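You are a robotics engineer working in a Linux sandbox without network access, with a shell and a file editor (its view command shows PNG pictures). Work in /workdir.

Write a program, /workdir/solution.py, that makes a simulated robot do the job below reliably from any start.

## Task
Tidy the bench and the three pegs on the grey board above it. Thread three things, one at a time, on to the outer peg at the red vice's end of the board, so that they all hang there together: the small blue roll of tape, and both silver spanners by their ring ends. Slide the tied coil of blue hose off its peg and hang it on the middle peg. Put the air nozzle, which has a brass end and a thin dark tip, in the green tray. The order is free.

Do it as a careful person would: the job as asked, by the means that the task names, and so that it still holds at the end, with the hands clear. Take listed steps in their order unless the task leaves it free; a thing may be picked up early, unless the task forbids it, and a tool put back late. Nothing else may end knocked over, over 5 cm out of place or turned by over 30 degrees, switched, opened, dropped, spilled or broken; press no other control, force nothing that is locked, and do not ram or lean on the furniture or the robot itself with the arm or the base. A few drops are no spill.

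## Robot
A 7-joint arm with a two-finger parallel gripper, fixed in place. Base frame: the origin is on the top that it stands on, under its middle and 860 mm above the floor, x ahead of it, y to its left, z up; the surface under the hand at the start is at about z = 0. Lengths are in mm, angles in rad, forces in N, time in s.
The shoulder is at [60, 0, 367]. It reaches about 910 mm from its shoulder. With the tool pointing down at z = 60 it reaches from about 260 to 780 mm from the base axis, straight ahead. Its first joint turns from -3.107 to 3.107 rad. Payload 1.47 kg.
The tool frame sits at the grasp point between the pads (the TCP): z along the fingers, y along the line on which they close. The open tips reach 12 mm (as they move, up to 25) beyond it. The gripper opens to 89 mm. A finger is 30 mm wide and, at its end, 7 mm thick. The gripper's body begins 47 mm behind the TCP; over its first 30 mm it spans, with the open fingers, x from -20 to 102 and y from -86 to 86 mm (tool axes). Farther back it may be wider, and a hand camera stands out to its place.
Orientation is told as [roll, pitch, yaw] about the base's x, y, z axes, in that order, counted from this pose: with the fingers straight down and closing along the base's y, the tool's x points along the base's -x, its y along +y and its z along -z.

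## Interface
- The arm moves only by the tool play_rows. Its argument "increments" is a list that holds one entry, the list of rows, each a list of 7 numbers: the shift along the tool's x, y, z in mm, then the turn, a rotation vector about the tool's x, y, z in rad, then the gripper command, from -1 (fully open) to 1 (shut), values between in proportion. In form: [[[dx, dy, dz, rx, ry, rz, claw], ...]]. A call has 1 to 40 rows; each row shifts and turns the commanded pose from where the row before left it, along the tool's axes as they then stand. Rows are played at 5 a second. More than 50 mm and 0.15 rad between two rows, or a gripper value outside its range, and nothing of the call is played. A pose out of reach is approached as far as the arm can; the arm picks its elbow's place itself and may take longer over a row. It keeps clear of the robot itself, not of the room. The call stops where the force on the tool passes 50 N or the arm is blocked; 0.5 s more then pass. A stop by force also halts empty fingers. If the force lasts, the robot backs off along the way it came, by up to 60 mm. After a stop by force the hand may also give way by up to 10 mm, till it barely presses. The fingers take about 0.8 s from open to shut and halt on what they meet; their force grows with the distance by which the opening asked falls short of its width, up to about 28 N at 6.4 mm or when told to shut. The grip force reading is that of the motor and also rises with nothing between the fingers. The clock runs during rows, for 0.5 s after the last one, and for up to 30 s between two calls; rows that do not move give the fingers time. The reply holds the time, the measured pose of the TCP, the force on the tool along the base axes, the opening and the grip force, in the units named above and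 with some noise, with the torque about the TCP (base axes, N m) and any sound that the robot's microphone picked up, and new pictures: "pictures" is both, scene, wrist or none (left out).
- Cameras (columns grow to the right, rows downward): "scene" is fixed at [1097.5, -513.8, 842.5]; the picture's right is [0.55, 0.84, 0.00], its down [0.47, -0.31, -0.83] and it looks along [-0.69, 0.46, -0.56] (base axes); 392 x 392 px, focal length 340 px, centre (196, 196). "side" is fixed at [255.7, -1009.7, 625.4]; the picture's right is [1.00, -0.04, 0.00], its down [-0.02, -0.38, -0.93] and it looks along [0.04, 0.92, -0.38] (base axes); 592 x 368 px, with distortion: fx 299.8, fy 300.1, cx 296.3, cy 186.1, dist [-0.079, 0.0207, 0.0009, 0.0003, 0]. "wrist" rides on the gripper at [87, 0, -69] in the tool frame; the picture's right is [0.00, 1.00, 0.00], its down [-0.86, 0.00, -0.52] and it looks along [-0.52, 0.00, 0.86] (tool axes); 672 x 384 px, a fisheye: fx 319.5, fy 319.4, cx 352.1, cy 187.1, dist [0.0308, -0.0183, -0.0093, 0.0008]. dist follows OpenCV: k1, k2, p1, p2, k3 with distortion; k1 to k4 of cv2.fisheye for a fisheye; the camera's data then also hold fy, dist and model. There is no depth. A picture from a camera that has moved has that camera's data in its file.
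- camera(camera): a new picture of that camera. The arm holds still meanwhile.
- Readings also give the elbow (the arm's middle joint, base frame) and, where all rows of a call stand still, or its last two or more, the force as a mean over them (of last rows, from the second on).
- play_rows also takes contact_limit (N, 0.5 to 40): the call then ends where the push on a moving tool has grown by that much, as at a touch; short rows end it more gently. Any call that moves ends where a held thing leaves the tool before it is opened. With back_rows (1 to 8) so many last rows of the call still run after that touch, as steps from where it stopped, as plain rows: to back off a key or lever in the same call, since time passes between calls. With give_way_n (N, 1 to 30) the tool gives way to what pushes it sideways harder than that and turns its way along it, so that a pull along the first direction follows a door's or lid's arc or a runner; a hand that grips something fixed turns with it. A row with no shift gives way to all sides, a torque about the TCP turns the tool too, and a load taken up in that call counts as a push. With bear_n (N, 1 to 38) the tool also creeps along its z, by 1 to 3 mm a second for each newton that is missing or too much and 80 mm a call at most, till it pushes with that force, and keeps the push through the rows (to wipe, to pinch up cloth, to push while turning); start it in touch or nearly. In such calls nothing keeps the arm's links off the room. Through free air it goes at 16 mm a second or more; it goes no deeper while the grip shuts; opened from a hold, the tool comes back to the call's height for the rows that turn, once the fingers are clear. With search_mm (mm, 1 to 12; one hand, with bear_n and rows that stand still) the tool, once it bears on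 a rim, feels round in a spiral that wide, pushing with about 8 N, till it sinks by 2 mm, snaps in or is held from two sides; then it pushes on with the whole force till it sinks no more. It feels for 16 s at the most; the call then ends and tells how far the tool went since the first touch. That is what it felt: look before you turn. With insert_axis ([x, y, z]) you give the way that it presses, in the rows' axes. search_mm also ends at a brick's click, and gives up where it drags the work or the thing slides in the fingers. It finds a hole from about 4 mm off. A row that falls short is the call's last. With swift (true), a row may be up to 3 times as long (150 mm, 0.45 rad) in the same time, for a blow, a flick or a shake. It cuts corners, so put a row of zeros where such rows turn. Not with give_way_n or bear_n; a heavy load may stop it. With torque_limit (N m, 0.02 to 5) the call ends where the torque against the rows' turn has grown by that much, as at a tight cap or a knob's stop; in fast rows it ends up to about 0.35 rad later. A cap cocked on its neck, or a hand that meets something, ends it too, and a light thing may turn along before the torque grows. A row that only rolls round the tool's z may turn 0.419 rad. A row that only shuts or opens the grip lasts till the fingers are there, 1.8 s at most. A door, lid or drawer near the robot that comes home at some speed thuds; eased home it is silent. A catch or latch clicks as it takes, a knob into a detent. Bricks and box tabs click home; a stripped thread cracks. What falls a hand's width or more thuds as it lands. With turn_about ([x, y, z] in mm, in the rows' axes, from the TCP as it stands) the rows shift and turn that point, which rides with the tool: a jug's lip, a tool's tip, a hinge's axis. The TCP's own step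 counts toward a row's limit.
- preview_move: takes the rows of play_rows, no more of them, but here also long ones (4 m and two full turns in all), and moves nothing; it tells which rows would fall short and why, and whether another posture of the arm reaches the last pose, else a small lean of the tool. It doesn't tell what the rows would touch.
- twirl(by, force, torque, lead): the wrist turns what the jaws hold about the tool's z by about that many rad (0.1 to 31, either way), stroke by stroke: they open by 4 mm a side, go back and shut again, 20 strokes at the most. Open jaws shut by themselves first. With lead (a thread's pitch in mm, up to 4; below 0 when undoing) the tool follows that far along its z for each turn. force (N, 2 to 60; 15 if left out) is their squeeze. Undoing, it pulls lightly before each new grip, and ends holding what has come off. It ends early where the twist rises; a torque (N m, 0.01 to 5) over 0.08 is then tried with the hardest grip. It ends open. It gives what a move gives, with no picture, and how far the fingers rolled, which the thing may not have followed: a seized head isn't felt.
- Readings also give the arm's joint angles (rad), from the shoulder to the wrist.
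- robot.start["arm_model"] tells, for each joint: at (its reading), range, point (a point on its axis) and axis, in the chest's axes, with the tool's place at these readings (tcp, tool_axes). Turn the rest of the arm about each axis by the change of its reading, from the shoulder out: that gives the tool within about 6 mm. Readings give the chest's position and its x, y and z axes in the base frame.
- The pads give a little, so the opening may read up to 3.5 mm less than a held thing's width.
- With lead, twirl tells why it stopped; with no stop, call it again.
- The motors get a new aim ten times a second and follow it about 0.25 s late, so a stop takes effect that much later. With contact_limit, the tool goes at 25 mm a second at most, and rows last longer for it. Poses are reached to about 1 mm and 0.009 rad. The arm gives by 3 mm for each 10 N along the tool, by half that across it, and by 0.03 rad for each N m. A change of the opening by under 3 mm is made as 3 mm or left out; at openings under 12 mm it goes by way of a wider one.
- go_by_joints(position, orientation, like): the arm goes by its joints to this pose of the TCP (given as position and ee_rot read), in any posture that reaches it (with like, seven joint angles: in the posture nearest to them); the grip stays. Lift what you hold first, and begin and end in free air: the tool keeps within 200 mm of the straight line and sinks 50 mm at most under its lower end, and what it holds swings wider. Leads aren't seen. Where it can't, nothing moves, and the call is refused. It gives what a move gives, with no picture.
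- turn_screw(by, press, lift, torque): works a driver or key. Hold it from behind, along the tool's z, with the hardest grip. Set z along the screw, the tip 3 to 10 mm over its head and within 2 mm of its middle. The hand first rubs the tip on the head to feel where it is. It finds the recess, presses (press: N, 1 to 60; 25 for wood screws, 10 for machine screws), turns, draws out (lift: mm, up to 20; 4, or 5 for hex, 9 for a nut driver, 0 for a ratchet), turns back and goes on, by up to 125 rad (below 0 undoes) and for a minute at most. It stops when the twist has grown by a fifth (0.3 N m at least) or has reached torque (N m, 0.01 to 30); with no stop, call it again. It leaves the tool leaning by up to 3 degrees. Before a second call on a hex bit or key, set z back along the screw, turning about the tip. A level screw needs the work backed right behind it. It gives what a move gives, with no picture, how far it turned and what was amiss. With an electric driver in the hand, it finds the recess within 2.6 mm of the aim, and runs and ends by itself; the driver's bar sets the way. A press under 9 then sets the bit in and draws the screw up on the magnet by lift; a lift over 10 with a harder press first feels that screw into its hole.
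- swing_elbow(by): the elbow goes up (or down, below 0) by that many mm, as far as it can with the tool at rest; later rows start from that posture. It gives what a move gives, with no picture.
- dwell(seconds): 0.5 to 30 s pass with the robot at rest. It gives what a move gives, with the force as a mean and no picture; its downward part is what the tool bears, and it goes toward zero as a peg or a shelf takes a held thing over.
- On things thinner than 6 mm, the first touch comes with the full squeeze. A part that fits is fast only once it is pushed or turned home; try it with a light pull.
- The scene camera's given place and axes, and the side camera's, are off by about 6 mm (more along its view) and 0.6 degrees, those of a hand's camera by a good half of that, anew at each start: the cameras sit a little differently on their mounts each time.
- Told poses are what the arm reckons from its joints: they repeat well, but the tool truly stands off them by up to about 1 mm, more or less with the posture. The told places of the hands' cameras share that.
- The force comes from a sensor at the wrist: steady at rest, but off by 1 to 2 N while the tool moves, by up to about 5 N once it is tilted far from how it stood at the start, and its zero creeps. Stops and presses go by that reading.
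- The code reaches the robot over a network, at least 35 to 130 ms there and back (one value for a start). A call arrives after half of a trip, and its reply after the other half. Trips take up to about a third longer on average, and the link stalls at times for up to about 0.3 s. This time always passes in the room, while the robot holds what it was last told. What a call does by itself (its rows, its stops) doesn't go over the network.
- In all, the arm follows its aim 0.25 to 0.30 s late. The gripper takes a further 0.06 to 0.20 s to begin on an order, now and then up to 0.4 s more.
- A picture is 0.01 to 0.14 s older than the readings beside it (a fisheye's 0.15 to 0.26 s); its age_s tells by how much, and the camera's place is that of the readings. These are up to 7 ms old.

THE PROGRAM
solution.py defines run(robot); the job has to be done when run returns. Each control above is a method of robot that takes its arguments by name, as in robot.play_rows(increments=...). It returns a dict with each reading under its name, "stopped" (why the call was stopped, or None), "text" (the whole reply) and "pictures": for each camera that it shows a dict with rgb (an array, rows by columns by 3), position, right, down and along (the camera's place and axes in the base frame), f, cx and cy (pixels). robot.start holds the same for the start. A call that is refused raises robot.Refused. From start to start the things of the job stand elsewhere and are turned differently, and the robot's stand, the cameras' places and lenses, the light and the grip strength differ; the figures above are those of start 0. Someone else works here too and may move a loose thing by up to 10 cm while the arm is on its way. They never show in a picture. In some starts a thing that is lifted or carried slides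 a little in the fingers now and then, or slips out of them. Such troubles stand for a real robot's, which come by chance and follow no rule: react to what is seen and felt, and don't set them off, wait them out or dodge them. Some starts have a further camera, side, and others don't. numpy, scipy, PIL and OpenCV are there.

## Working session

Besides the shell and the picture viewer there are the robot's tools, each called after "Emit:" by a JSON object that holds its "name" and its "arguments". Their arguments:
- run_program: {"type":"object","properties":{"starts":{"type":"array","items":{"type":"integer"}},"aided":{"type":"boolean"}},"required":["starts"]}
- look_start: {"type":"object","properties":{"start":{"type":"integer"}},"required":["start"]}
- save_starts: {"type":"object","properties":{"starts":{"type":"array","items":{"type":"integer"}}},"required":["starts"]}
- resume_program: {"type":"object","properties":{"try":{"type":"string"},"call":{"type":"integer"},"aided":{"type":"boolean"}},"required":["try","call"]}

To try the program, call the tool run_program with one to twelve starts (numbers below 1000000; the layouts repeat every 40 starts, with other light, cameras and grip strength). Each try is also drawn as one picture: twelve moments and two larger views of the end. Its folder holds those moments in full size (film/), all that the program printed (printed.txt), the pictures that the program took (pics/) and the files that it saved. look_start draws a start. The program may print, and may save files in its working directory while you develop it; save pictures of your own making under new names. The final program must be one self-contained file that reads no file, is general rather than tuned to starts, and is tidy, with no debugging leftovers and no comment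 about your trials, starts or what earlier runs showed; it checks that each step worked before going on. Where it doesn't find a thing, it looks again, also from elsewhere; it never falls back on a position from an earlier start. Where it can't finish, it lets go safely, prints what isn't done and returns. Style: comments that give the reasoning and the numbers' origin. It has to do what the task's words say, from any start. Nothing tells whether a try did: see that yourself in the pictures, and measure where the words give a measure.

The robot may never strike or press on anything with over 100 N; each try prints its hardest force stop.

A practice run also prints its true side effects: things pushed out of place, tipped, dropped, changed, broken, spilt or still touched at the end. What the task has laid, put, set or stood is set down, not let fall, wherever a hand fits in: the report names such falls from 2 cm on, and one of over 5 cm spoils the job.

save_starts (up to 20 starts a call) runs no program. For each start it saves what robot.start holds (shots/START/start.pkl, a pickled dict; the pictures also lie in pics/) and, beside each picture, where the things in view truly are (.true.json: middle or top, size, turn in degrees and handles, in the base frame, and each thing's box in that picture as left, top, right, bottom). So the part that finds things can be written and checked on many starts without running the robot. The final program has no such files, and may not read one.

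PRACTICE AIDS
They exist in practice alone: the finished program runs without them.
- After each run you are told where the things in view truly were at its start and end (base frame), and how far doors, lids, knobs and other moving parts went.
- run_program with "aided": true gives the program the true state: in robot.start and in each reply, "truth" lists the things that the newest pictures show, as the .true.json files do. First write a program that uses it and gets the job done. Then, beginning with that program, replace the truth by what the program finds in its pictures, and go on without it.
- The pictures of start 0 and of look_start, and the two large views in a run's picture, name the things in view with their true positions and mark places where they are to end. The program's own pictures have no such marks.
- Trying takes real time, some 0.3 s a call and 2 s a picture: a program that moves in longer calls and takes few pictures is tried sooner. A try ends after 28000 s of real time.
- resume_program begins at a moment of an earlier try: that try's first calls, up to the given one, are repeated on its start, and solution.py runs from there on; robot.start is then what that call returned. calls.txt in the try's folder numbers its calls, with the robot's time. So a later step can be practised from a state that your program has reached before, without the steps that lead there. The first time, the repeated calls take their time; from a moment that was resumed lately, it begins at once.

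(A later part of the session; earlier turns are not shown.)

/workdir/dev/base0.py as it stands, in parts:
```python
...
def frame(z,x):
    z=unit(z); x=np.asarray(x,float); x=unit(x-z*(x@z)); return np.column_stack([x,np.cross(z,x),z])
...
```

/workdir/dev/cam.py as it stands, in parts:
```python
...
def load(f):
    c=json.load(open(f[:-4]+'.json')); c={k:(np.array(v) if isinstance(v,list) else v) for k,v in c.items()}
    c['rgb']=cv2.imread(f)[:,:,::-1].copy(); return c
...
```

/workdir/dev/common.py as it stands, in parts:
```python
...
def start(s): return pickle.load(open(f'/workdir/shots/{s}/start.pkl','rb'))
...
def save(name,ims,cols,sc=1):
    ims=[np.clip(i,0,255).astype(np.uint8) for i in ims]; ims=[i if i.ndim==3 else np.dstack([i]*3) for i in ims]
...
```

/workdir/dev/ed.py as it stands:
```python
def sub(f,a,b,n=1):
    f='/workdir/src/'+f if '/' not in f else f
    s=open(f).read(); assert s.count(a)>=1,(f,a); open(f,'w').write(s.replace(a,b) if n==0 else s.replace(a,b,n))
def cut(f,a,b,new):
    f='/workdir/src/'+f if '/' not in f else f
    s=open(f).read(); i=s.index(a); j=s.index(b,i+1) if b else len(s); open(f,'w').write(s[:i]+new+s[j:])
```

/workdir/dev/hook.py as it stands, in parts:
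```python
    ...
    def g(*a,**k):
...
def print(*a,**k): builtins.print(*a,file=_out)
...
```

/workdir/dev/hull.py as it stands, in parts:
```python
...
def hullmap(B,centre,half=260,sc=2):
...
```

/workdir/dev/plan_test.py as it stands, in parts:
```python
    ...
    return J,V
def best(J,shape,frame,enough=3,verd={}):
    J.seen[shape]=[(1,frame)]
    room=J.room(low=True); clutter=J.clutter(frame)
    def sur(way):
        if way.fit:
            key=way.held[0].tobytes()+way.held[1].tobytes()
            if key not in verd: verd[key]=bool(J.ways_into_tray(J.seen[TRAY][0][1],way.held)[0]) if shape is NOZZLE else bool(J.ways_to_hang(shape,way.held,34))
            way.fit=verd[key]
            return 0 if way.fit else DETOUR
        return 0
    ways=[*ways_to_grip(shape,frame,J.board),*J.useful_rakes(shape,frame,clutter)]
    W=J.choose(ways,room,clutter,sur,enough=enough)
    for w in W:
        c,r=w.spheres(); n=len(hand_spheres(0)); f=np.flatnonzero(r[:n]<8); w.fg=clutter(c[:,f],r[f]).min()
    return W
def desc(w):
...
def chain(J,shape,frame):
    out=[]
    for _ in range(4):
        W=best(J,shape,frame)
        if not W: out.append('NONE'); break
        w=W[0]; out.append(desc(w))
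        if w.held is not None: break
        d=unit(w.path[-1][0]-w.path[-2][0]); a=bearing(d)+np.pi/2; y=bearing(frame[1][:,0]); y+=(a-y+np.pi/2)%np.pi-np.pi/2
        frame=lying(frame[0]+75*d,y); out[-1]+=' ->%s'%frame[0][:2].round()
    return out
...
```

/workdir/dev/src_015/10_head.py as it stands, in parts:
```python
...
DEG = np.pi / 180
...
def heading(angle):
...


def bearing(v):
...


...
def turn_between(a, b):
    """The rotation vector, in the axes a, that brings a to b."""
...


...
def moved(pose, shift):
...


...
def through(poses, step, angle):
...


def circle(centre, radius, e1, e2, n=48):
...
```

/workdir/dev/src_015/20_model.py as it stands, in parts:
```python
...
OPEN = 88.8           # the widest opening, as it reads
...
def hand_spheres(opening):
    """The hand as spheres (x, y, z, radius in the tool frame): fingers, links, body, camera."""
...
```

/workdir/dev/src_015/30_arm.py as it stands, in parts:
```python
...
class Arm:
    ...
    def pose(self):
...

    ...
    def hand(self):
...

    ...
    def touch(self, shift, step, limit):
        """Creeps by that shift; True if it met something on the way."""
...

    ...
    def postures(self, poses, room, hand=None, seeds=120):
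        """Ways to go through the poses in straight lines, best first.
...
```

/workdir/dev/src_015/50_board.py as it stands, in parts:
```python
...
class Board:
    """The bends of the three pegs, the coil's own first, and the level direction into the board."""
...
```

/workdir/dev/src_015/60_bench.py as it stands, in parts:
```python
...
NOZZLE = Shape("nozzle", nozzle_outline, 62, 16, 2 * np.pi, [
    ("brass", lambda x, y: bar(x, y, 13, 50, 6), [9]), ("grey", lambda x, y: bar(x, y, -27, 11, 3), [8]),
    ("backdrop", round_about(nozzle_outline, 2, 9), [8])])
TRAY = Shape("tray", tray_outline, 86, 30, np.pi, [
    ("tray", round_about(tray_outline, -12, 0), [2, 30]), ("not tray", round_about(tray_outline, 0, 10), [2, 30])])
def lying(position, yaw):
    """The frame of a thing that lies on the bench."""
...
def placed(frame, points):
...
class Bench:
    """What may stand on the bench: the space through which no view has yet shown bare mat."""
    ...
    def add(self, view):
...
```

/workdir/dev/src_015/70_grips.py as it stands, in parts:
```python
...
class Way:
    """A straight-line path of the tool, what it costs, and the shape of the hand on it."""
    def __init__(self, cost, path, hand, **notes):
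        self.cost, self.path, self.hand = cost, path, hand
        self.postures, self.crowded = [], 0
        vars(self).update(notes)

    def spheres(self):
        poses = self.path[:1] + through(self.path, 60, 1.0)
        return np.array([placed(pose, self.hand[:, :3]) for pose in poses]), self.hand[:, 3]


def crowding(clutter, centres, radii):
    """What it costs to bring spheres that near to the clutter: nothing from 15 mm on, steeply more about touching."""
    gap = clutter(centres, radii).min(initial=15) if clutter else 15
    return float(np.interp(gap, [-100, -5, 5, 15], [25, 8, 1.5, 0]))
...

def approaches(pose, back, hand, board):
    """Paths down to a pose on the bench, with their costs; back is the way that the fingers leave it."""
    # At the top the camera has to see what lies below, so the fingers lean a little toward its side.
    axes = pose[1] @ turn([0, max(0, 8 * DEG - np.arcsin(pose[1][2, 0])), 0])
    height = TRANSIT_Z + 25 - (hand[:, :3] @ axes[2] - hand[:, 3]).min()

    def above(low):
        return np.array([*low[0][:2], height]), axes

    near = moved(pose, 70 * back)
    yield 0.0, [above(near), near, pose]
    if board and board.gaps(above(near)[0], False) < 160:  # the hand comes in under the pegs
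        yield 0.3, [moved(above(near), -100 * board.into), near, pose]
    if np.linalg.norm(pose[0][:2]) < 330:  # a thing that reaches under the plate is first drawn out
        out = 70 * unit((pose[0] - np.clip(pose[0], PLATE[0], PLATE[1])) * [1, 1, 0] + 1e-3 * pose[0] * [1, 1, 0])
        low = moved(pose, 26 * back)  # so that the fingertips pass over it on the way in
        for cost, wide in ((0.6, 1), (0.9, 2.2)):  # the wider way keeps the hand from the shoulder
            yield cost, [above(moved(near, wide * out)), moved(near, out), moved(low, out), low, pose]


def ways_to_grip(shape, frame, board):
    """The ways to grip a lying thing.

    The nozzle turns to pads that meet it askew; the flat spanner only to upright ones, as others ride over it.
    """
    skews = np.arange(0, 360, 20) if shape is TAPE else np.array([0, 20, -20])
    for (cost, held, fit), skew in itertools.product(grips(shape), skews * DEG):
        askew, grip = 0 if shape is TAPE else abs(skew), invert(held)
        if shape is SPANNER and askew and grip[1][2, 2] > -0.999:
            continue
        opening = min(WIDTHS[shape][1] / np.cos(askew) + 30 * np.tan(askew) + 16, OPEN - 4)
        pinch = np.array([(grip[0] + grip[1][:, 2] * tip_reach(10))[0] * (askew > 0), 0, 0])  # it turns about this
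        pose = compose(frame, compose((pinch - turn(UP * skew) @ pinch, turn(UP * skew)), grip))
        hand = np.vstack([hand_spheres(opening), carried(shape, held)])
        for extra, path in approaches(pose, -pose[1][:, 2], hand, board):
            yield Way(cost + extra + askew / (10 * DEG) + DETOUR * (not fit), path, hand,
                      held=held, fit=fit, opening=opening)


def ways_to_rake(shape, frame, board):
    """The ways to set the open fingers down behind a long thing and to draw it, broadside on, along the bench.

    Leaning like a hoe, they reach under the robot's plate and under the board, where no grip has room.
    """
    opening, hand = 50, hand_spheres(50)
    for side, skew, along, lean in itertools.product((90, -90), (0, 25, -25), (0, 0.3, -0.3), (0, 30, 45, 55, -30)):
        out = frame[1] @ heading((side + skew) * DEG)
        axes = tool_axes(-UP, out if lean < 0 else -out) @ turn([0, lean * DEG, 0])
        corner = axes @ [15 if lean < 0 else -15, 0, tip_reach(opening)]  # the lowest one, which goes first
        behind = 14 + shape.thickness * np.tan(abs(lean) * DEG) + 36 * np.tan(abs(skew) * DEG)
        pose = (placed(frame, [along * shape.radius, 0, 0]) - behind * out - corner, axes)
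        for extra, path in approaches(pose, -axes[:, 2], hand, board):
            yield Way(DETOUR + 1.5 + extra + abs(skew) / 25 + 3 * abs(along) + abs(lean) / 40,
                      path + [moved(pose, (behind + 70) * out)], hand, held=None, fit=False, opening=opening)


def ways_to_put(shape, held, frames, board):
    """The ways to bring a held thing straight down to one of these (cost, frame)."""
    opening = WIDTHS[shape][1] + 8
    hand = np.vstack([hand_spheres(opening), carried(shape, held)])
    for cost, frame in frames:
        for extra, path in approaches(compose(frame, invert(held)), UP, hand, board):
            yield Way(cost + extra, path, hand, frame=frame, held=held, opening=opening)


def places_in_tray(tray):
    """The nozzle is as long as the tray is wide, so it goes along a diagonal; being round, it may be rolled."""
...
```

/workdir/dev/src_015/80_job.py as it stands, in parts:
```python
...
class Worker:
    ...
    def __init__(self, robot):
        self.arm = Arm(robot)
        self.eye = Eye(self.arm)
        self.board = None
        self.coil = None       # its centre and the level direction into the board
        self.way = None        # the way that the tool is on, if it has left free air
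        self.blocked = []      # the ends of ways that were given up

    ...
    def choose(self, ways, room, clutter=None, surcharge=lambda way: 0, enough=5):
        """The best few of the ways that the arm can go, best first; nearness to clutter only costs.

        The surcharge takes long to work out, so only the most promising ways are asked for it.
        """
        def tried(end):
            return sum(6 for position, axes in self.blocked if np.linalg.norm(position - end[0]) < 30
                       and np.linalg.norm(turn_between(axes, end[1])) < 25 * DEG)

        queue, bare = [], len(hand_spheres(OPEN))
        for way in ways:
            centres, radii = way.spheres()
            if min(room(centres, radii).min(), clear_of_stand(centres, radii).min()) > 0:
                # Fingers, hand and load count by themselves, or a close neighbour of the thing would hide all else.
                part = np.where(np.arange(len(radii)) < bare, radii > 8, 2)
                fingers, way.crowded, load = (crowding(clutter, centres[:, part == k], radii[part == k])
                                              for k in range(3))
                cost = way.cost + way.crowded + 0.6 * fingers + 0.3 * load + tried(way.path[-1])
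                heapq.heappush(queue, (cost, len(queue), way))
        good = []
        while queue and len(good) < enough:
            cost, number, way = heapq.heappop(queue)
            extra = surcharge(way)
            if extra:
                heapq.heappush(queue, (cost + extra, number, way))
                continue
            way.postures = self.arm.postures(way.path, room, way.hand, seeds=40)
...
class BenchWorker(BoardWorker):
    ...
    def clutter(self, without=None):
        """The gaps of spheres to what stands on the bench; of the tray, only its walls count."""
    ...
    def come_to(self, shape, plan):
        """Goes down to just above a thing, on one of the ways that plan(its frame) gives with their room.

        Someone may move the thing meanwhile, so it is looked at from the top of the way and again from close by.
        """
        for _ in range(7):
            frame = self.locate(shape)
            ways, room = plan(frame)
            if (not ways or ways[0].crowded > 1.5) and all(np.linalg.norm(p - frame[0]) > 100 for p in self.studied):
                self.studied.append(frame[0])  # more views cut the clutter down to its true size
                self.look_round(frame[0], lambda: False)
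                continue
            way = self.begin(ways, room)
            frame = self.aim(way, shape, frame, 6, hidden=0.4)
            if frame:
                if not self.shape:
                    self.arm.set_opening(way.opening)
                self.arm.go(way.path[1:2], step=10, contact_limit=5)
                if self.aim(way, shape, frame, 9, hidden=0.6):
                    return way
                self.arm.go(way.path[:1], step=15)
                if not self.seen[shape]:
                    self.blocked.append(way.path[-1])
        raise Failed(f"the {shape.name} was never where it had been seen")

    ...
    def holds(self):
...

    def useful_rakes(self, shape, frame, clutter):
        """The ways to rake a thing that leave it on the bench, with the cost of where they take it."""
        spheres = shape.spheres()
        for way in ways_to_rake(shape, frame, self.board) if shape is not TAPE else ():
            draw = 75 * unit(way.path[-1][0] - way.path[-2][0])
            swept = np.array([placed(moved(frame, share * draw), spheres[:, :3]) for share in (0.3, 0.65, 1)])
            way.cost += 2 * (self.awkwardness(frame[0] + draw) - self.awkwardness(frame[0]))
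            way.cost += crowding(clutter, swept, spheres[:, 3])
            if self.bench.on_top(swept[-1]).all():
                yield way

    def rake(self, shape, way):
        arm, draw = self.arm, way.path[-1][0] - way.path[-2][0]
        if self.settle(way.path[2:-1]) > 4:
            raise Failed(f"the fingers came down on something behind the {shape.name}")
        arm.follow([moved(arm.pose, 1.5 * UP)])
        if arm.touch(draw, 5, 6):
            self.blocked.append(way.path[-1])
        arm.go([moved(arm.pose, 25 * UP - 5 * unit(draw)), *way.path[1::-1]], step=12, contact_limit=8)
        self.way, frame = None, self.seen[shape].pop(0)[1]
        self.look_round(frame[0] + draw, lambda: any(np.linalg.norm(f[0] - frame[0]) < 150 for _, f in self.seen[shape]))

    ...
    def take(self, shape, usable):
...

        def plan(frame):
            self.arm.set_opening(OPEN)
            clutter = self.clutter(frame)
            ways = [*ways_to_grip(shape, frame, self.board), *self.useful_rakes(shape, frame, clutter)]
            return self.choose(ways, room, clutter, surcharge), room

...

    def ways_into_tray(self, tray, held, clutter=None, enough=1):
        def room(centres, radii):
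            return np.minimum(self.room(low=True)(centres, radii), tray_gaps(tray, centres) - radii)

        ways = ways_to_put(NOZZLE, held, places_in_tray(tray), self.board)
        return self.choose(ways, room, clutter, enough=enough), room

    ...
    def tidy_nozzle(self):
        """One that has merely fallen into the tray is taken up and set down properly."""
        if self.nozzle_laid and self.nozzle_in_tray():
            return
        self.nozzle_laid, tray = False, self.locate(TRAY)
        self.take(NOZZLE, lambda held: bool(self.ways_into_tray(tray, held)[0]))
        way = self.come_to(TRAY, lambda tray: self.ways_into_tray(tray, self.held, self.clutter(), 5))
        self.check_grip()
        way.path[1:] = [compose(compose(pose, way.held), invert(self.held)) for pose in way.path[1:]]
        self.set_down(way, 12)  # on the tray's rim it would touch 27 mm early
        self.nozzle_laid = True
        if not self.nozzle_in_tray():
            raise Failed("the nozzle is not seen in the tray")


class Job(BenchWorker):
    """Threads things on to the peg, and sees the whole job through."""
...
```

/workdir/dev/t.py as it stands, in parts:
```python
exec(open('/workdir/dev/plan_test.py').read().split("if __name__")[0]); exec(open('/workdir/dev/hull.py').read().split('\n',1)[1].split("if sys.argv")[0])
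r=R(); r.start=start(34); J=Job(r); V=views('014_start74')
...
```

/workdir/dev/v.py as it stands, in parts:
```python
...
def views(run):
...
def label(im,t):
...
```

Emit:
{"name": "save_starts", "arguments": {"starts": [120,121,122,123,124,125,126,127,128,129,130,131,132,133,134,135,136,137,138,139]}}

```text
shots/120: start.pkl, pics/000_scene.true.json, pics/000_wrist.true.json, pics/000_side.true.json
shots/121: start.pkl, pics/000_scene.true.json, pics/000_wrist.true.json, pics/000_side.true.json
shots/122: start.pkl, pics/000_scene.true.json, pics/000_wrist.true.json, pics/000_side.true.json
shots/123: start.pkl, pics/000_scene.true.json, pics/000_wrist.true.json, pics/000_side.true.json
shots/124: start.pkl, pics/000_scene.true.json, pics/000_wrist.true.json, pics/000_side.true.json
shots/125: start.pkl, pics/000_scene.true.json, pics/000_wrist.true.json, pics/000_side.true.json
shots/126: start.pkl, pics/000_scene.true.json, pics/000_wrist.true.json, pics/000_side.true.json
shots/127: start.pkl, pics/000_scene.true.json, pics/000_wrist.true.json, pics/000_side.true.json
shots/128: start.pkl, pics/000_scene.true.json, pics/000_wrist.true.json, pics/000_side.true.json
shots/129: start.pkl, pics/000_scene.true.json, pics/000_wrist.true.json, pics/000_side.true.json
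shots/130: start.pkl, pics/000_scene.true.json, pics/000_wrist.true.json, pics/000_side.true.json
shots/131: start.pkl, pics/000_scene.true.json, pics/000_wrist.true.json, pics/000_side.true.json
shots/132: start.pkl, pics/000_scene.true.json, pics/000_wrist.true.json, pics/000_side.true.json
shots/133: start.pkl, pics/000_scene.true.json, pics/000_wrist.true.json, pics/000_side.true.json
shots/134: start.pkl, pics/000_scene.true.json, pics/000_wrist.true.json, pics/000_side.true.json
shots/135: start.pkl, pics/000_scene.true.json, pics/000_wrist.true.json, pics/000_side.true.json
shots/136: start.pkl, pics/000_scene.true.json, pics/000_wrist.true.json, pics/000_side.true.json
shots/137: start.pkl, pics/000_scene.true.json, pics/000_wrist.true.json, pics/000_side.true.json
shots/138: start.pkl, pics/000_scene.true.json, pics/000_wrist.true.json, pics/000_side.true.json
shots/139: start.pkl, pics/000_scene.true.json, pics/000_wrist.true.json, pics/000_side.true.json
```

Emit:
{"name": "save_starts", "arguments": {"starts": [140,141,142,143,144,145,146,147,148,149,150,151,152,153,154,155,156,157,158,159]}}

```text
shots/140: start.pkl, pics/000_scene.true.json, pics/000_wrist.true.json, pics/000_side.true.json
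shots/141: start.pkl, pics/000_scene.true.json, pics/000_wrist.true.json, pics/000_side.true.json
shots/142: start.pkl, pics/000_scene.true.json, pics/000_wrist.true.json, pics/000_side.true.json
shots/143: start.pkl, pics/000_scene.true.json, pics/000_wrist.true.json, pics/000_side.true.json
shots/144: start.pkl, pics/000_scene.true.json, pics/000_wrist.true.json, pics/000_side.true.json
shots/145: start.pkl, pics/000_scene.true.json, pics/000_wrist.true.json, pics/000_side.true.json
shots/146: start.pkl, pics/000_scene.true.json, pics/000_wrist.true.json, pics/000_side.true.json
shots/147: start.pkl, pics/000_scene.true.json, pics/000_wrist.true.json, pics/000_side.true.json
shots/148: start.pkl, pics/000_scene.true.json, pics/000_wrist.true.json, pics/000_side.true.json
shots/149: start.pkl, pics/000_scene.true.json, pics/000_wrist.true.json, pics/000_side.true.json
shots/150: start.pkl, pics/000_scene.true.json, pics/000_wrist.true.json, pics/000_side.true.json
shots/151: start.pkl, pics/000_scene.true.json, pics/000_wrist.true.json, pics/000_side.true.json
shots/152: start.pkl, pics/000_scene.true.json, pics/000_wrist.true.json, pics/000_side.true.json
shots/153: start.pkl, pics/000_scene.true.json, pics/000_wrist.true.json, pics/000_side.true.json
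shots/154: start.pkl, pics/000_scene.true.json, pics/000_wrist.true.json, pics/000_side.true.json
shots/155: start.pkl, pics/000_scene.true.json, pics/000_wrist.true.json, pics/000_side.true.json
shots/156: start.pkl, pics/000_scene.true.json, pics/000_wrist.true.json, pics/000_side.true.json
shots/157: start.pkl, pics/000_scene.true.json, pics/000_wrist.true.json, pics/000_side.true.json
shots/158: start.pkl, pics/000_scene.true.json, pics/000_wrist.true.json, pics/000_side.true.json
shots/159: start.pkl, pics/000_scene.true.json, pics/000_wrist.true.json, pics/000_side.true.json
```

```bash
cd /workdir; cat > dev/cams.py <<'E'
exec(open('/workdir/dev/v.py').read())
rows=[]
for s in sorted(int(d) for d in os.listdir('shots')):
    r=start(s)
    for cam,p in r['pictures'].items():
        im=p['rgb'].astype(np.float32); h,w=im.shape[:2]; im=im[h//6:-h//6,w//5:-w//5]; g=im.mean(2)
        hp=np.abs(g-cv2.GaussianBlur(g,(0,0),1.0)); e1=np.percentile(np.hypot(*np.gradient(cv2.GaussianBlur(g,(0,0),0.5))),99.5); e2=np.percentile(np.hypot(*np.gradient(cv2.GaussianBlur(g,(0,0),2))),99.5)
        m=im.reshape(-1,3).mean(0)+14
        rows.append((cam,s,g.mean(),np.percentile(hp,30),e1/e2,np.log(m[0]/m[1]),np.log(m[2]/m[1]),np.percentile(g,2)))
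for cam in ('wrist','scene','side'):
    R=np.array([r[1:] for r in rows if r[0]==cam]); print(cam,len(R))
    for k,n in enumerate(('bright','noise','sharp','r','b','black'),1):
        o=np.argsort(R[:,k]); print('  ',n,'med %.2f'%np.median(R[:,k]),[(int(R[i,0]),round(float(R[i,k]),2)) for i in list(o[:3])+list(o[-3:])])
E
python3 dev/cams.py
```

```text
wrist 100
   bright med 93.37 [(140, 67.79), (103, 68.86), (21, 69.27), (151, 114.86), (125, 118.64), (107, 125.72)]
   noise med 0.42 [(127, 0.25), (3, 0.25), (34, 0.26), (123, 0.75), (158, 0.8), (27, 0.85)]
   sharp med 2.15 [(145, 1.67), (38, 1.73), (36, 1.75), (101, 2.72), (9, 2.74), (21, 2.81)]
   r med -0.08 [(122, -0.16), (15, -0.14), (5, -0.13), (104, -0.02), (154, -0.0), (12, 0.07)]
   b med -0.05 [(12, -0.16), (35, -0.1), (104, -0.1), (137, 0.0), (37, 0.0), (18, 0.03)]
   black med 31.00 [(147, 24.33), (21, 25.0), (131, 25.0), (22, 39.67), (158, 40.33), (125, 41.0)]
scene 100
   bright med 101.88 [(104, 77.75), (123, 83.44), (28, 85.19), (20, 124.85), (129, 127.04), (144, 130.62)]
   noise med 0.61 [(133, 0.35), (144, 0.37), (155, 0.38), (103, 1.02), (146, 1.04), (158, 1.12)]
   sharp med 2.99 [(107, 2.25), (125, 2.43), (31, 2.43), (132, 3.57), (159, 3.59), (17, 3.73)]
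   r med -0.10 [(9, -0.2), (115, -0.17), (154, -0.16), (27, -0.03), (35, -0.02), (8, 0.1)]
   b med -0.05 [(8, -0.16), (35, -0.13), (145, -0.1), (102, 0.0), (20, 0.02), (154, 0.02)]
   black med 30.33 [(28, 16.67), (108, 20.67), (152, 21.67), (20, 41.67), (138, 42.33), (4, 42.67)]
side 100
   bright med 113.58 [(129, 92.73), (112, 93.41), (152, 93.91), (107, 133.46), (120, 133.95), (115, 133.98)]
   noise med 0.56 [(147, 0.33), (24, 0.35), (3, 0.36), (108, 1.0), (16, 1.03), (117, 1.05)]
   sharp med 2.55 [(34, 2.13), (21, 2.16), (144, 2.17), (7, 2.89), (111, 2.91), (108, 2.94)]
   r med -0.04 [(36, -0.17), (102, -0.12), (119, -0.11), (114, 0.0), (104, 0.02), (130, 0.03)]
   b med -0.03 [(156, -0.1), (130, -0.09), (28, -0.07), (118, 0.01), (119, 0.02), (36, 0.02)]
   black med 32.33 [(104, 19.0), (24, 22.0), (112, 22.67), (115, 44.67), (144, 45.67), (130, 46.67)]
```

```bash
cd /workdir; sed -n '/survey/,/tidy_nozzle/p' runs/015_start50/log.txt | head -20 | cut -c1-260; grep -n "begin\|stop:\|settle" runs/015_start50/log.txt | sed -n 2,22p | cut -c1-200; python3 dev/v.py 015_start50 | cut -c1-900; python3 - <<'E'
import json,glob
T={}
for f in glob.glob('/workdir/shots/10/pics/*.true.json'):
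    for t in json.load(open(f))['things']: T[t['name'],str(t.get('centre',t.get('top')))]=t
for t in T.values(): print({k:v for k,v in t.items() if k!='box'})
E
```

```text
  93.0  > survey()
 139.3  seen {'spanner': ['0.91 [275.  67.   0.]/-34', '0.90 [565.   82.6   0. ]/147'], 'tape': ['0.86 [409.2 -62.1   0. ]/0'], 'nozzle': ['0.91 [449.2 436.9   0. ]/-85', '0.71 [451.7 373.9   0. ]/91'], 'tray': ['0.88 [674.1 -78.1   0. ]/35']} vice (np.float64
 139.3  > tidy_nozzle()
8:  83.2   stop: stopped in row 12: the force on the tool changed by as much as was ask F [-0.4  0.5  0.7] at [411.5 574.5 379.3]
15: 178.2    begin() = Way(3.8 cr2.4 end=[447.7 453.8  26.3] z=[   0.    0. -100.] x75 n=3) 
17: 188.0    stop: stopped in row 17: the force on the tool changed by as much as was ask F [0.9 0.7 0.6] at [449.5 419.8 166.3]
23: 212.8    begin() = Way(3.1 cr9.0 end=[447.5 452.8  26.3] z=[   0.    0. -100.] x-104 n=3) 
26: 227.6     stop: stopped in row 3: the force on the tool changed by as much as was aske F [0.6 0.  0.2] at [452.3 453.6  91.4]
27: 227.6    settle([[451.2 452.7  26.3]/-105] 3.21) = 68.31 
33: 245.8    begin() = Way(0.4 cr11.1 end=[454.7 413.9  26.3] z=[   0.    0. -100.] x-85 n=3) 
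35: 255.3    stop: stopped in row 17: the force on the tool changed by as much as was ask F [ 0.3 -0.3  0.4] at [455.8 414.1 163.9]
41: 280.8    begin() = Way(1.4 cr11.0 end=[455.1 414.8  26.3] z=[   0.    0. -100.] x96 n=3) 
43: 292.9    stop: stopped in row 24: the force on the tool changed by as much as was ask F [-0.5 -2.4  0.5] at [454.  407.4 108.7]
49: 310.7    begin() = Way(3.8 cr3.3 end=[448.  452.9  26.3] z=[   0.    0. -100.] x76 n=3) 
51: 320.4    stop: stopped in row 17: the force on the tool changed by as much as was ask F [ 1.2  1.2 -0.2] at [448.3 420.5 167.1]
57: 344.9    begin() = Way(1.9 cr11.5 end=[447.7 452.   29.3] z=[ -3.  26. -97.] x-84 n=3) 
59: 356.3    stop: stopped in row 22: the force on the tool changed by as much as was ask F [-0.2 -1.3  0.2] at [455.1 415.2 135.6]
66: 376.7    begin() = Way(0.0 cr0.0 end=[291.5  55.8  26.2] z=[   0.    0. -100.] x-34 n=3) 
69: 396.0     stop: stopped in row 8: the force on the tool changed by as much as was aske F [ 0.7 -0.4  0.5] at [292.   54.4  25. ]
70: 396.0    settle([[291.7  55.3  26.2]/-35] 1.50) = 0.27 
74: 421.1    begin() = Way(0.0 cr0.0 end=[519.7 581.3 405.3] z=[ -0. 100.  -2.] x90 n=6) 
77: 437.1    stop: stopped in row 6: the force on the tool changed by as much as was aske F [0.3 0.6 1. ] at [519.5 582.  401.2]
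82: 470.7    begin() = Way(0.0 cr0.0 end=[548.2  93.6  26.2] z=[   0.    0. -100.] x147 n=3) 
85: 490.4     stop: stopped in row 8: the force on the tool changed by as much as was aske F [ 0.1 -0.3  0.6] at [549.7  90.4  24.9]
0:find_board@1 1:find_board@9 2:find_board@15 3:measure_peg@20 4:measure_peg@25 5:measure_peg@30 6:measure_peg@35 7:measure_peg@37 8:look_at_coil@47 9:look_at_coil@51 10:move_coil@75 11:look_at_coil@90 12:look_at_coil@93 13:survey@103 14:survey@110 15:survey@116 16:survey@123 17:survey@132 18:survey@139 19:take@153 20:take@160 21:take@168 22:take@179 23:take@214 24:take@226 25:take@247 26:take@282 27:take@312 28:take@346 29:take@378 30:take@390 31:take@403 32:thread@422 33:hang@456 34:take@472 35:take@484 36:take@497 37:thread@508 38:hang@555 39:take@568 40:take@580 41:take@595 42:thread@606 43:hang@640 44:look_at_coil@660 45:look_at_coil@663 46:take@673 47:take@710 48:take@735 49:take@762 50:take@774 51:take@807 52:take@830 53:hang@862
{'name': 'insulating tape', 'centre': [408.0, -64.0, 10.0], 'size': [62.0, 62.0, 19.0], 'yaw': -144.0, 'tilt': 0, 'foot_top_z': [0.0, 19.0]}
{'name': 'right peg', 'top': [520.0, 580.0, 463.0], 'size': [8.0, 70.0], 'yaw': 0.0}
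{'name': 'spanner', 'centre': [274.0, 65.0, 4.0], 'size': [174.0, 30.0, 9.0], 'yaw': 145.0, 'tilt': 1, 'foot_top_z': [-2.0, 9.0], 'handles': [[274.0, 66.0, 4.0]]}
{'name': 'spanner', 'centre': [568.0, 79.0, 4.0], 'size': [174.0, 30.0, 9.0], 'yaw': -33.0, 'tilt': 1, 'foot_top_z': [-2.0, 9.0], 'handles': [[568.0, 78.0, 4.0]]}
{'name': 'tied hose coil', 'centre': [200.0, 582.0, 405.0], 'size': [131.0, 131.0, 8.0], 'yaw': 0.0, 'tilt': 90, 'foot_top_z': [339.0, 470.0]}
{'name': 'middle peg', 'top': [360.0, 580.0, 463.0], 'size': [8.0, 70.0], 'yaw': 0.0}
{'name': 'brass air nozzle', 'centre': [451.0, 435.0, 7.0], 'size': [100.0, 16.0, 18.0], 'yaw': 96.0, 'tilt': 3, 'foot_top_z': [-4.0, 19.0]}
{'name': 'green pass tray', 'centre': [674.0, -81.0, 15.0], 'size': [110.0, 100.0, 30.0], 'yaw': 35.0, 'tilt': 0, 'foot_top_z': [0.0, 30.0]}
```

```bash
cd /workdir; cat > dev/t2.py <<'E'
exec(open('/workdir/dev/hull.py').read().split("if sys.argv[0].endswith('hull")[0])
V=views('015_start50'); B=Bench()
for v in V[13:23]: B.add(v)
f=lying((451,435),-84*DEG)
im,px=hullmap(B,np.array([400,380]),200,2)
a,b=placed(f,[[-50,0,0],[50,0,0]]); cv2.line(im,px(a),px(b),(0,0,0),3); cv2.circle(im,px(b),6,(255,0,255),2)
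ims=[im]+[label(V[i].rgb[:,70:610]*1.2,str(i)) for i in (13,19,20,21,24)]
save('dev/a.png',ims,3,1)
E
python3 dev/t2.py; ls runs/015_start50 runs/015_start50/film
```

```text
runs/015_start50:
calls.txt
film
film.png
log.txt
pics
printed.txt
solution.py
views.pkl

runs/015_start50/film:
00_0s.png
01_34s.png
02_61s.png
03_108s.png
04_137s.png
05_202s.png
06_255s.png
07_365s.png
08_457s.png
09_630s.png
10_745s.png
11_862s.png
```

View /workdir/dev/a.png

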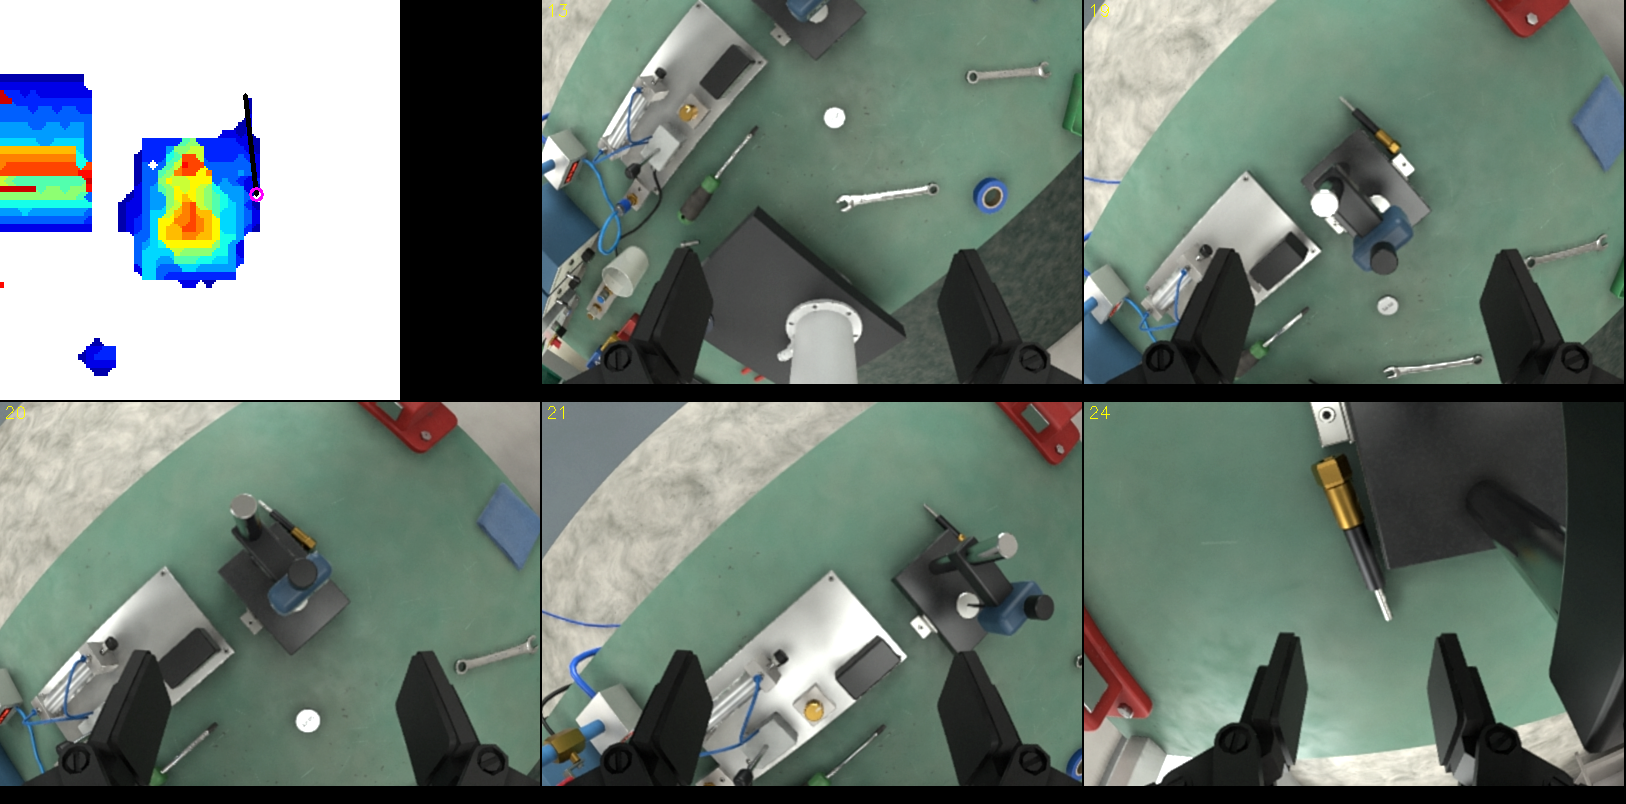

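```bash
cd /workdir; cat > dev/t2.py <<'E'
exec(open('/workdir/dev/ed.py').read())
sub('70_grips.py','''    def spheres(self):
        poses = self.path[:1] + through(self.path, 60, 1.0)
        return np.array([placed(pose, self.hand[:, :3]) for pose in poses]), self.hand[:, 3]
''','''    def spheres(self):
        return np.array([placed(pose, self.hand[:, :3]) for pose in self.poses]), self.hand[:, 3]

    def passes(self, pose):
        """Whether the tool comes within 25 mm and 20 degrees of that pose."""
        return any(np.linalg.norm(position - pose[0]) < 25 and np.linalg.norm(turn_between(axes, pose[1])) < 20 * DEG
                   for position, axes in self.poses)
''')
sub('70_grips.py','''        self.postures, self.crowded = [], 0
''','''        self.poses = path[:1] + through(path, 30, 1.0)
        self.postures, self.crowded = [], 0
''')
sub('70_grips.py','def approaches(pose, back, hand, board):','def approaches(pose, back, hand, board, tight):')
sub('70_grips.py','''            yield cost, [above(moved(near, wide * out)), moved(near, out), moved(low, out), low, pose]
''','''            yield cost, [above(moved(near, wide * out)), moved(near, out), moved(low, out), low, pose]
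    if tight:  # among tall things it may come in from any side
        for angle, far in itertools.product(range(0, 360, 45), (60, 130)):
            yield 0.4 + far / 200, [above(moved(near, far * heading(angle * DEG))), near, pose]
''')
sub('70_grips.py','def ways_to_grip(shape, frame, board):','def ways_to_grip(shape, frame, board, tight):')
sub('70_grips.py','+ 30 * np.tan(askew) + 16, OPEN - 4)','+ 30 * np.tan(askew) + (7 if tight else 16), OPEN - 4)')
sub('70_grips.py','-pose[1][:, 2], hand, board)','-pose[1][:, 2], hand, board, tight)')
sub('70_grips.py','def ways_to_rake(shape, frame, board):','def ways_to_rake(shape, frame, board, tight):')
sub('70_grips.py','-axes[:, 2], hand, board)','-axes[:, 2], hand, board, tight)')
sub('70_grips.py','def ways_to_put(shape, held, frames, board):','def ways_to_put(shape, held, frames, board, tight=False):')
sub('70_grips.py','UP, hand, board):\n            yield Way(cost + extra, path','UP, hand, board, tight):\n            yield Way(cost + extra, path')
cut('80_job.py','        def tried(end):','        queue, bare =','')
sub('80_job.py','''0.3 * load + tried(way.path[-1])
                heapq.heappush(queue, (cost, len(queue), way))''','''0.3 * load + 6 * sum(map(way.passes, self.blocked))
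                heapq.heappush(queue, (cost, len(queue), way))''')
sub('80_job.py','# the ends of ways that were given up','# the tool\'s poses where ways were given up')
sub('80_job.py','''            self.blocked.append(way.path[-1])
        if not self.holds() and''','''            self.blocked.append(arm.pose)
        if not self.holds() and''')
sub('80_job.py','''        if arm.touch(draw, 5, 6):
            self.blocked.append(way.path[-1])''','''        if arm.touch(draw, 5, 6):
            self.blocked.append(arm.pose)''')
sub('80_job.py','''            ways, room = plan(frame)
            if (not ways or ways[0].crowded > 1.5) and all(np.linalg.norm(p - frame[0]) > 100 for p in self.studied):
''','''            tight = any(np.linalg.norm(place - frame[0]) < 100 for place in self.studied)
            ways, room = plan(frame, tight)
            if not tight and (not ways or ways[0].crowded > 1.5 or any(map(ways[0].passes, self.blocked))):
''')
sub('80_job.py','plan(its frame) gives','plan(its frame, tight) gives')
sub('80_job.py','def useful_rakes(self, shape, frame, clutter):','def useful_rakes(self, shape, frame, clutter, tight):')
sub('80_job.py','ways_to_rake(shape, frame, self.board) if','ways_to_rake(shape, frame, self.board, tight) if')
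sub('80_job.py','def plan(frame):','def plan(frame, tight):')
sub('80_job.py','[*ways_to_grip(shape, frame, self.board), *self.useful_rakes(shape, frame, clutter)]','[*ways_to_grip(shape, frame, self.board, tight), *self.useful_rakes(shape, frame, clutter, tight)]')
sub('80_job.py','def ways_into_tray(self, tray, held, clutter=None, enough=1):','def ways_into_tray(self, tray, held, tight=False, clutter=None, enough=1):')
sub('80_job.py','places_in_tray(tray), self.board)','places_in_tray(tray), self.board, tight)')
sub('80_job.py','lambda tray: self.ways_into_tray(tray, self.held, self.clutter(), 5)','lambda tray, tight: self.ways_into_tray(tray, self.held, tight, self.clutter(), 5)')
sub('/workdir/dev/plan_test.py','def best(J,shape,frame,enough=3,verd={}):','def best(J,shape,frame,enough=3,verd={},tight=False):')
sub('/workdir/dev/plan_test.py','ways_to_grip(shape,frame,J.board),*J.useful_rakes(shape,frame,clutter)','ways_to_grip(shape,frame,J.board,tight),*J.useful_rakes(shape,frame,clutter,tight)')
sub('/workdir/dev/plan_test.py','''        W=best(J,shape,frame)
''','''        W=best(J,shape,frame)
        if not W or W[0].crowded>1.5: W=best(J,shape,frame,tight=True)
''')
E
python3 dev/t2.py; cat > dev/t2.py <<'E'
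exec(open('/workdir/dev/plan_test.py').read().split("if __name__")[0])
r=R(); r.start=start(10); J=Job(r); V=views('015_start50')
for v in V[13:22]: J.bench.add(v)
J.board=Board(*V[22].d['board']); J.peg=2; J.seen[TRAY]=[(1,lying((674,-81),35*DEG))]
f=lying((451,435),-84*DEG)
for tight in (0,1):
    t=time.time(); W=best(J,NOZZLE,f,6,tight=tight); print(time.time()-t)
    for w in W: print(desc(w),w.path[0][0],w.path[-1][0],round(bearing(w.path[-1][1][:,0])/DEG),w.opening)
E
python3 dev/t2.py
```

```text
4.337930917739868
fit c3.8 cr3.7 fg-4 lean0 n3 [449.25 351.91 309.33] [449.22 451.91  26.3 ] 76 48.20266247750431
fit c1.1 cr10.6 fg-12 lean0 n3 [449.25 351.91 305.16] [449.22 451.91  26.3 ] -84 36.0
fit c0.8 cr8.6 fg-12 lean0 n3 [449.22 451.91 305.16] [449.22 451.91  26.3 ] -84 36.0
fit c0.3 cr11.4 fg-17 lean0 n3 [451.03 335.   307.52] [451.  435.   26.3] -84 36.0
fit c0.0 cr11.4 fg-17 lean0 n3 [451.   435.   307.52] [451.  435.   26.3] -84 36.0
fit c2.0 cr8.5 fg-19 lean0 n3 [451.   435.   307.52] [451.  435.   26.3] -104 48.20266247750431
11.693523645401001
fit c1.5 cr8.1 fg-3 lean0 n3 [449.22 391.91 305.16] [449.22 451.91  26.3 ] -84 27.0
fit c1.5 cr8.3 fg-3 lean0 n3 [406.8  409.48 305.16] [449.22 451.91  26.3 ] -84 27.0
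fit c1.5 cr8.1 fg-3 lean0 n3 [491.65 409.48 305.16] [449.22 451.91  26.3 ] -84 27.0
fit c0.8 cr8.1 fg-3 lean0 n3 [449.22 451.91 305.16] [449.22 451.91  26.3 ] -84 27.0
fit c1.5 cr8.1 fg-3 lean0 n3 [389.22 451.91 305.16] [449.22 451.91  26.3 ] -84 27.0
fit c1.5 cr8.1 fg-3 lean0 n3 [509.22 451.91 305.16] [449.22 451.91  26.3 ] -84 27.0
```

```bash
cd /workdir; cat > dev/t2.py <<'E'
exec(open('/workdir/dev/plan_test.py').read().split("if __name__")[0])
r=R(); r.start=start(10); J=Job(r); V=views('015_start50')
for v in V[13:22]: J.bench.add(v)
J.board=Board(*V[22].d['board']); J.peg=2; J.seen[TRAY]=[(1,lying((674,-81),35*DEG))]
f=lying((451,435),-84*DEG); J.seen[NOZZLE]=[(1,f)]; cl=J.clutter(f); room=J.room(low=True); n=len(hand_spheres(0)); out=[]
for w in ways_to_grip(NOZZLE,f,J.board,True):
    c,rr=w.spheres(); g=cl(c,rr); body=(np.arange(len(rr))<n)&(rr>8); fing=(np.arange(len(rr))<n)&(rr<=8)
    out.append((g[:,body].min(),g[:,fing].min(),room(c,rr).min(),w))
out.sort(key=lambda o:-o[0])
k=0
for b,fg,rm,w in out:
    if rm>0:
        k+=1; P=J.arm.postures(w.path,room,w.hand,seeds=40)
        if k<12 or (P and k<200): print('%.0f %.0f %.0f'%(b,fg,rm),'c%.1f'%w.cost,w.path[0][0].round(),w.path[-1][0].round(),w.path[-1][1][:,2].round(2),round(bearing(w.path[-1][1][:,0])/DEG),len(P),P and round(P[0][0],1),bool(J.ways_into_tray(J.seen[TRAY][0][1],w.held)[0]) if P else '')
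        if k>40: break
E
python3 dev/t2.py
```

```text
20 -10 8 c5.3 [456. 340. 326.] [451. 452.  29.] [-0.06 -0.25 -0.97] 76 0 [] 
17 -8 0 c5.3 [462. 358. 305.] [453. 454.  30.] [-0.12 -0.49 -0.87] -104 0 [] 
17 -3 0 c3.3 [445. 359. 305.] [449. 454.  30.] [ 0.05 -0.5  -0.87] -84 0 [] 
13 -14 5 c3.8 [464. 371. 305.] [455. 437.  30.] [-0.12 -0.49 -0.87] -104 0 [] 
13 -14 4 c4.5 [372. 379. 305.] [455. 437.  30.] [-0.12 -0.49 -0.87] -104 0 [] 
13 -14 14 c4.5 [464. 341. 305.] [455. 437.  30.] [-0.12 -0.49 -0.87] -104 0 [] 
13 -14 4 c4.5 [556. 379. 305.] [455. 437.  30.] [-0.12 -0.49 -0.87] -104 0 [] 
13 -14 8 c5.2 [464. 341. 328.] [455. 437.  30.] [-0.12 -0.49 -0.87] 76 0 [] 
9 -13 13 c3.8 [458. 353. 319.] [453. 436.  29.] [-0.06 -0.25 -0.97] 76 0 [] 
9 -13 25 c4.5 [458. 323. 319.] [453. 436.  29.] [-0.06 -0.25 -0.97] 76 0 [] 
9 -13 10 c4.5 [549. 361. 319.] [453. 436.  29.] [-0.06 -0.25 -0.97] 76 0 [] 
4 -12 7 c4.2 [449. 392. 309.] [449. 452.  26.] [ 0.  0. -1.] 76 14 -0.5 True
4 -12 18 c4.5 [541. 360. 309.] [449. 452.  26.] [ 0.  0. -1.] 76 16 -1.2 True
```

```bash
cd /workdir; cat > dev/t2.py <<'E'
exec(open('/workdir/dev/ed.py').read())
sub('70_grips.py','''    Leaning like a hoe, they reach under the robot's plate and under the board, where no grip has room.
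    """
    opening, hand = 50, hand_spheres(50)
    for side, skew, along, lean in itertools.product((90, -90), (0, 25, -25), (0, 0.3, -0.3), (0, 30, 45, 55, -30)):
''','''    Leaning like a hoe, they reach under the robot's plate and under the board, where no grip has room.
    Of a thing that lies close along something, the shut fingers swing out an end that juts.
    """
    alongs = (0, 0.3, -0.3, 0.7, -0.7) if tight else (0, 0.3, -0.3)
    for side, skew, along, lean in itertools.product((90, -90), (0, 25, -25), alongs, (0, 30, 45, 55, -30)):
        opening = 50 if abs(along) < 0.5 else 8
        hand = hand_spheres(opening)
''')
sub('70_grips.py','''        behind = 14 + shape.thickness * np.tan(abs(lean) * DEG) + 36 * np.tan(abs(skew) * DEG)''','''        behind = 14 + shape.thickness * np.tan(abs(lean) * DEG) + (opening / 2 + 11) * np.tan(abs(skew) * DEG)''')
E
python3 dev/t2.py; cat > dev/t2.py <<'E'
exec(open('/workdir/dev/plan_test.py').read().split("if __name__")[0])
r=R(); r.start=start(10); J=Job(r); V=views('015_start50')
for v in V[13:22]: J.bench.add(v)
J.board=Board(*V[22].d['board']); J.peg=2; J.seen[TRAY]=[(1,lying((674,-81),35*DEG))]
f=lying((451,435),-84*DEG)
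for tight in (1,):
    t=time.time(); W=best(J,NOZZLE,f,6,tight=tight); print(time.time()-t)
    for w in W: print(desc(w),w.path[0][0],w.path[-2][0],w.path[-1][0],round(bearing(w.path[-1][1][:,0])/DEG),w.opening)
E
python3 dev/t2.py
```

```text
16.3345627784729
RAKE c9.3 cr0.7 fg19 lean30 n4 [450.51 376.78 302.65] [417.39 488.17  29.11] [512.16 455.54  29.11] 161 8
RAKE c9.7 cr0.7 fg19 lean30 n4 [450.49 416.78 302.65] [417.39 488.17  29.11] [512.16 455.54  29.11] 161 8
RAKE c9.7 cr0.7 fg19 lean30 n4 [408.06 434.35 302.65] [417.39 488.17  29.11] [512.16 455.54  29.11] 161 8
RAKE c9.3 cr0.7 fg19 lean30 n4 [450.51 376.78 301.28] [417.39 488.17  29.11] [512.16 455.54  29.11] -19 8
RAKE c9.0 cr0.7 fg19 lean30 n4 [450.49 476.78 302.65] [417.39 488.17  29.11] [512.16 455.54  29.11] 161 8
RAKE c9.7 cr0.7 fg19 lean30 n4 [390.49 476.78 302.65] [417.39 488.17  29.11] [512.16 455.54  29.11] 161 8
```

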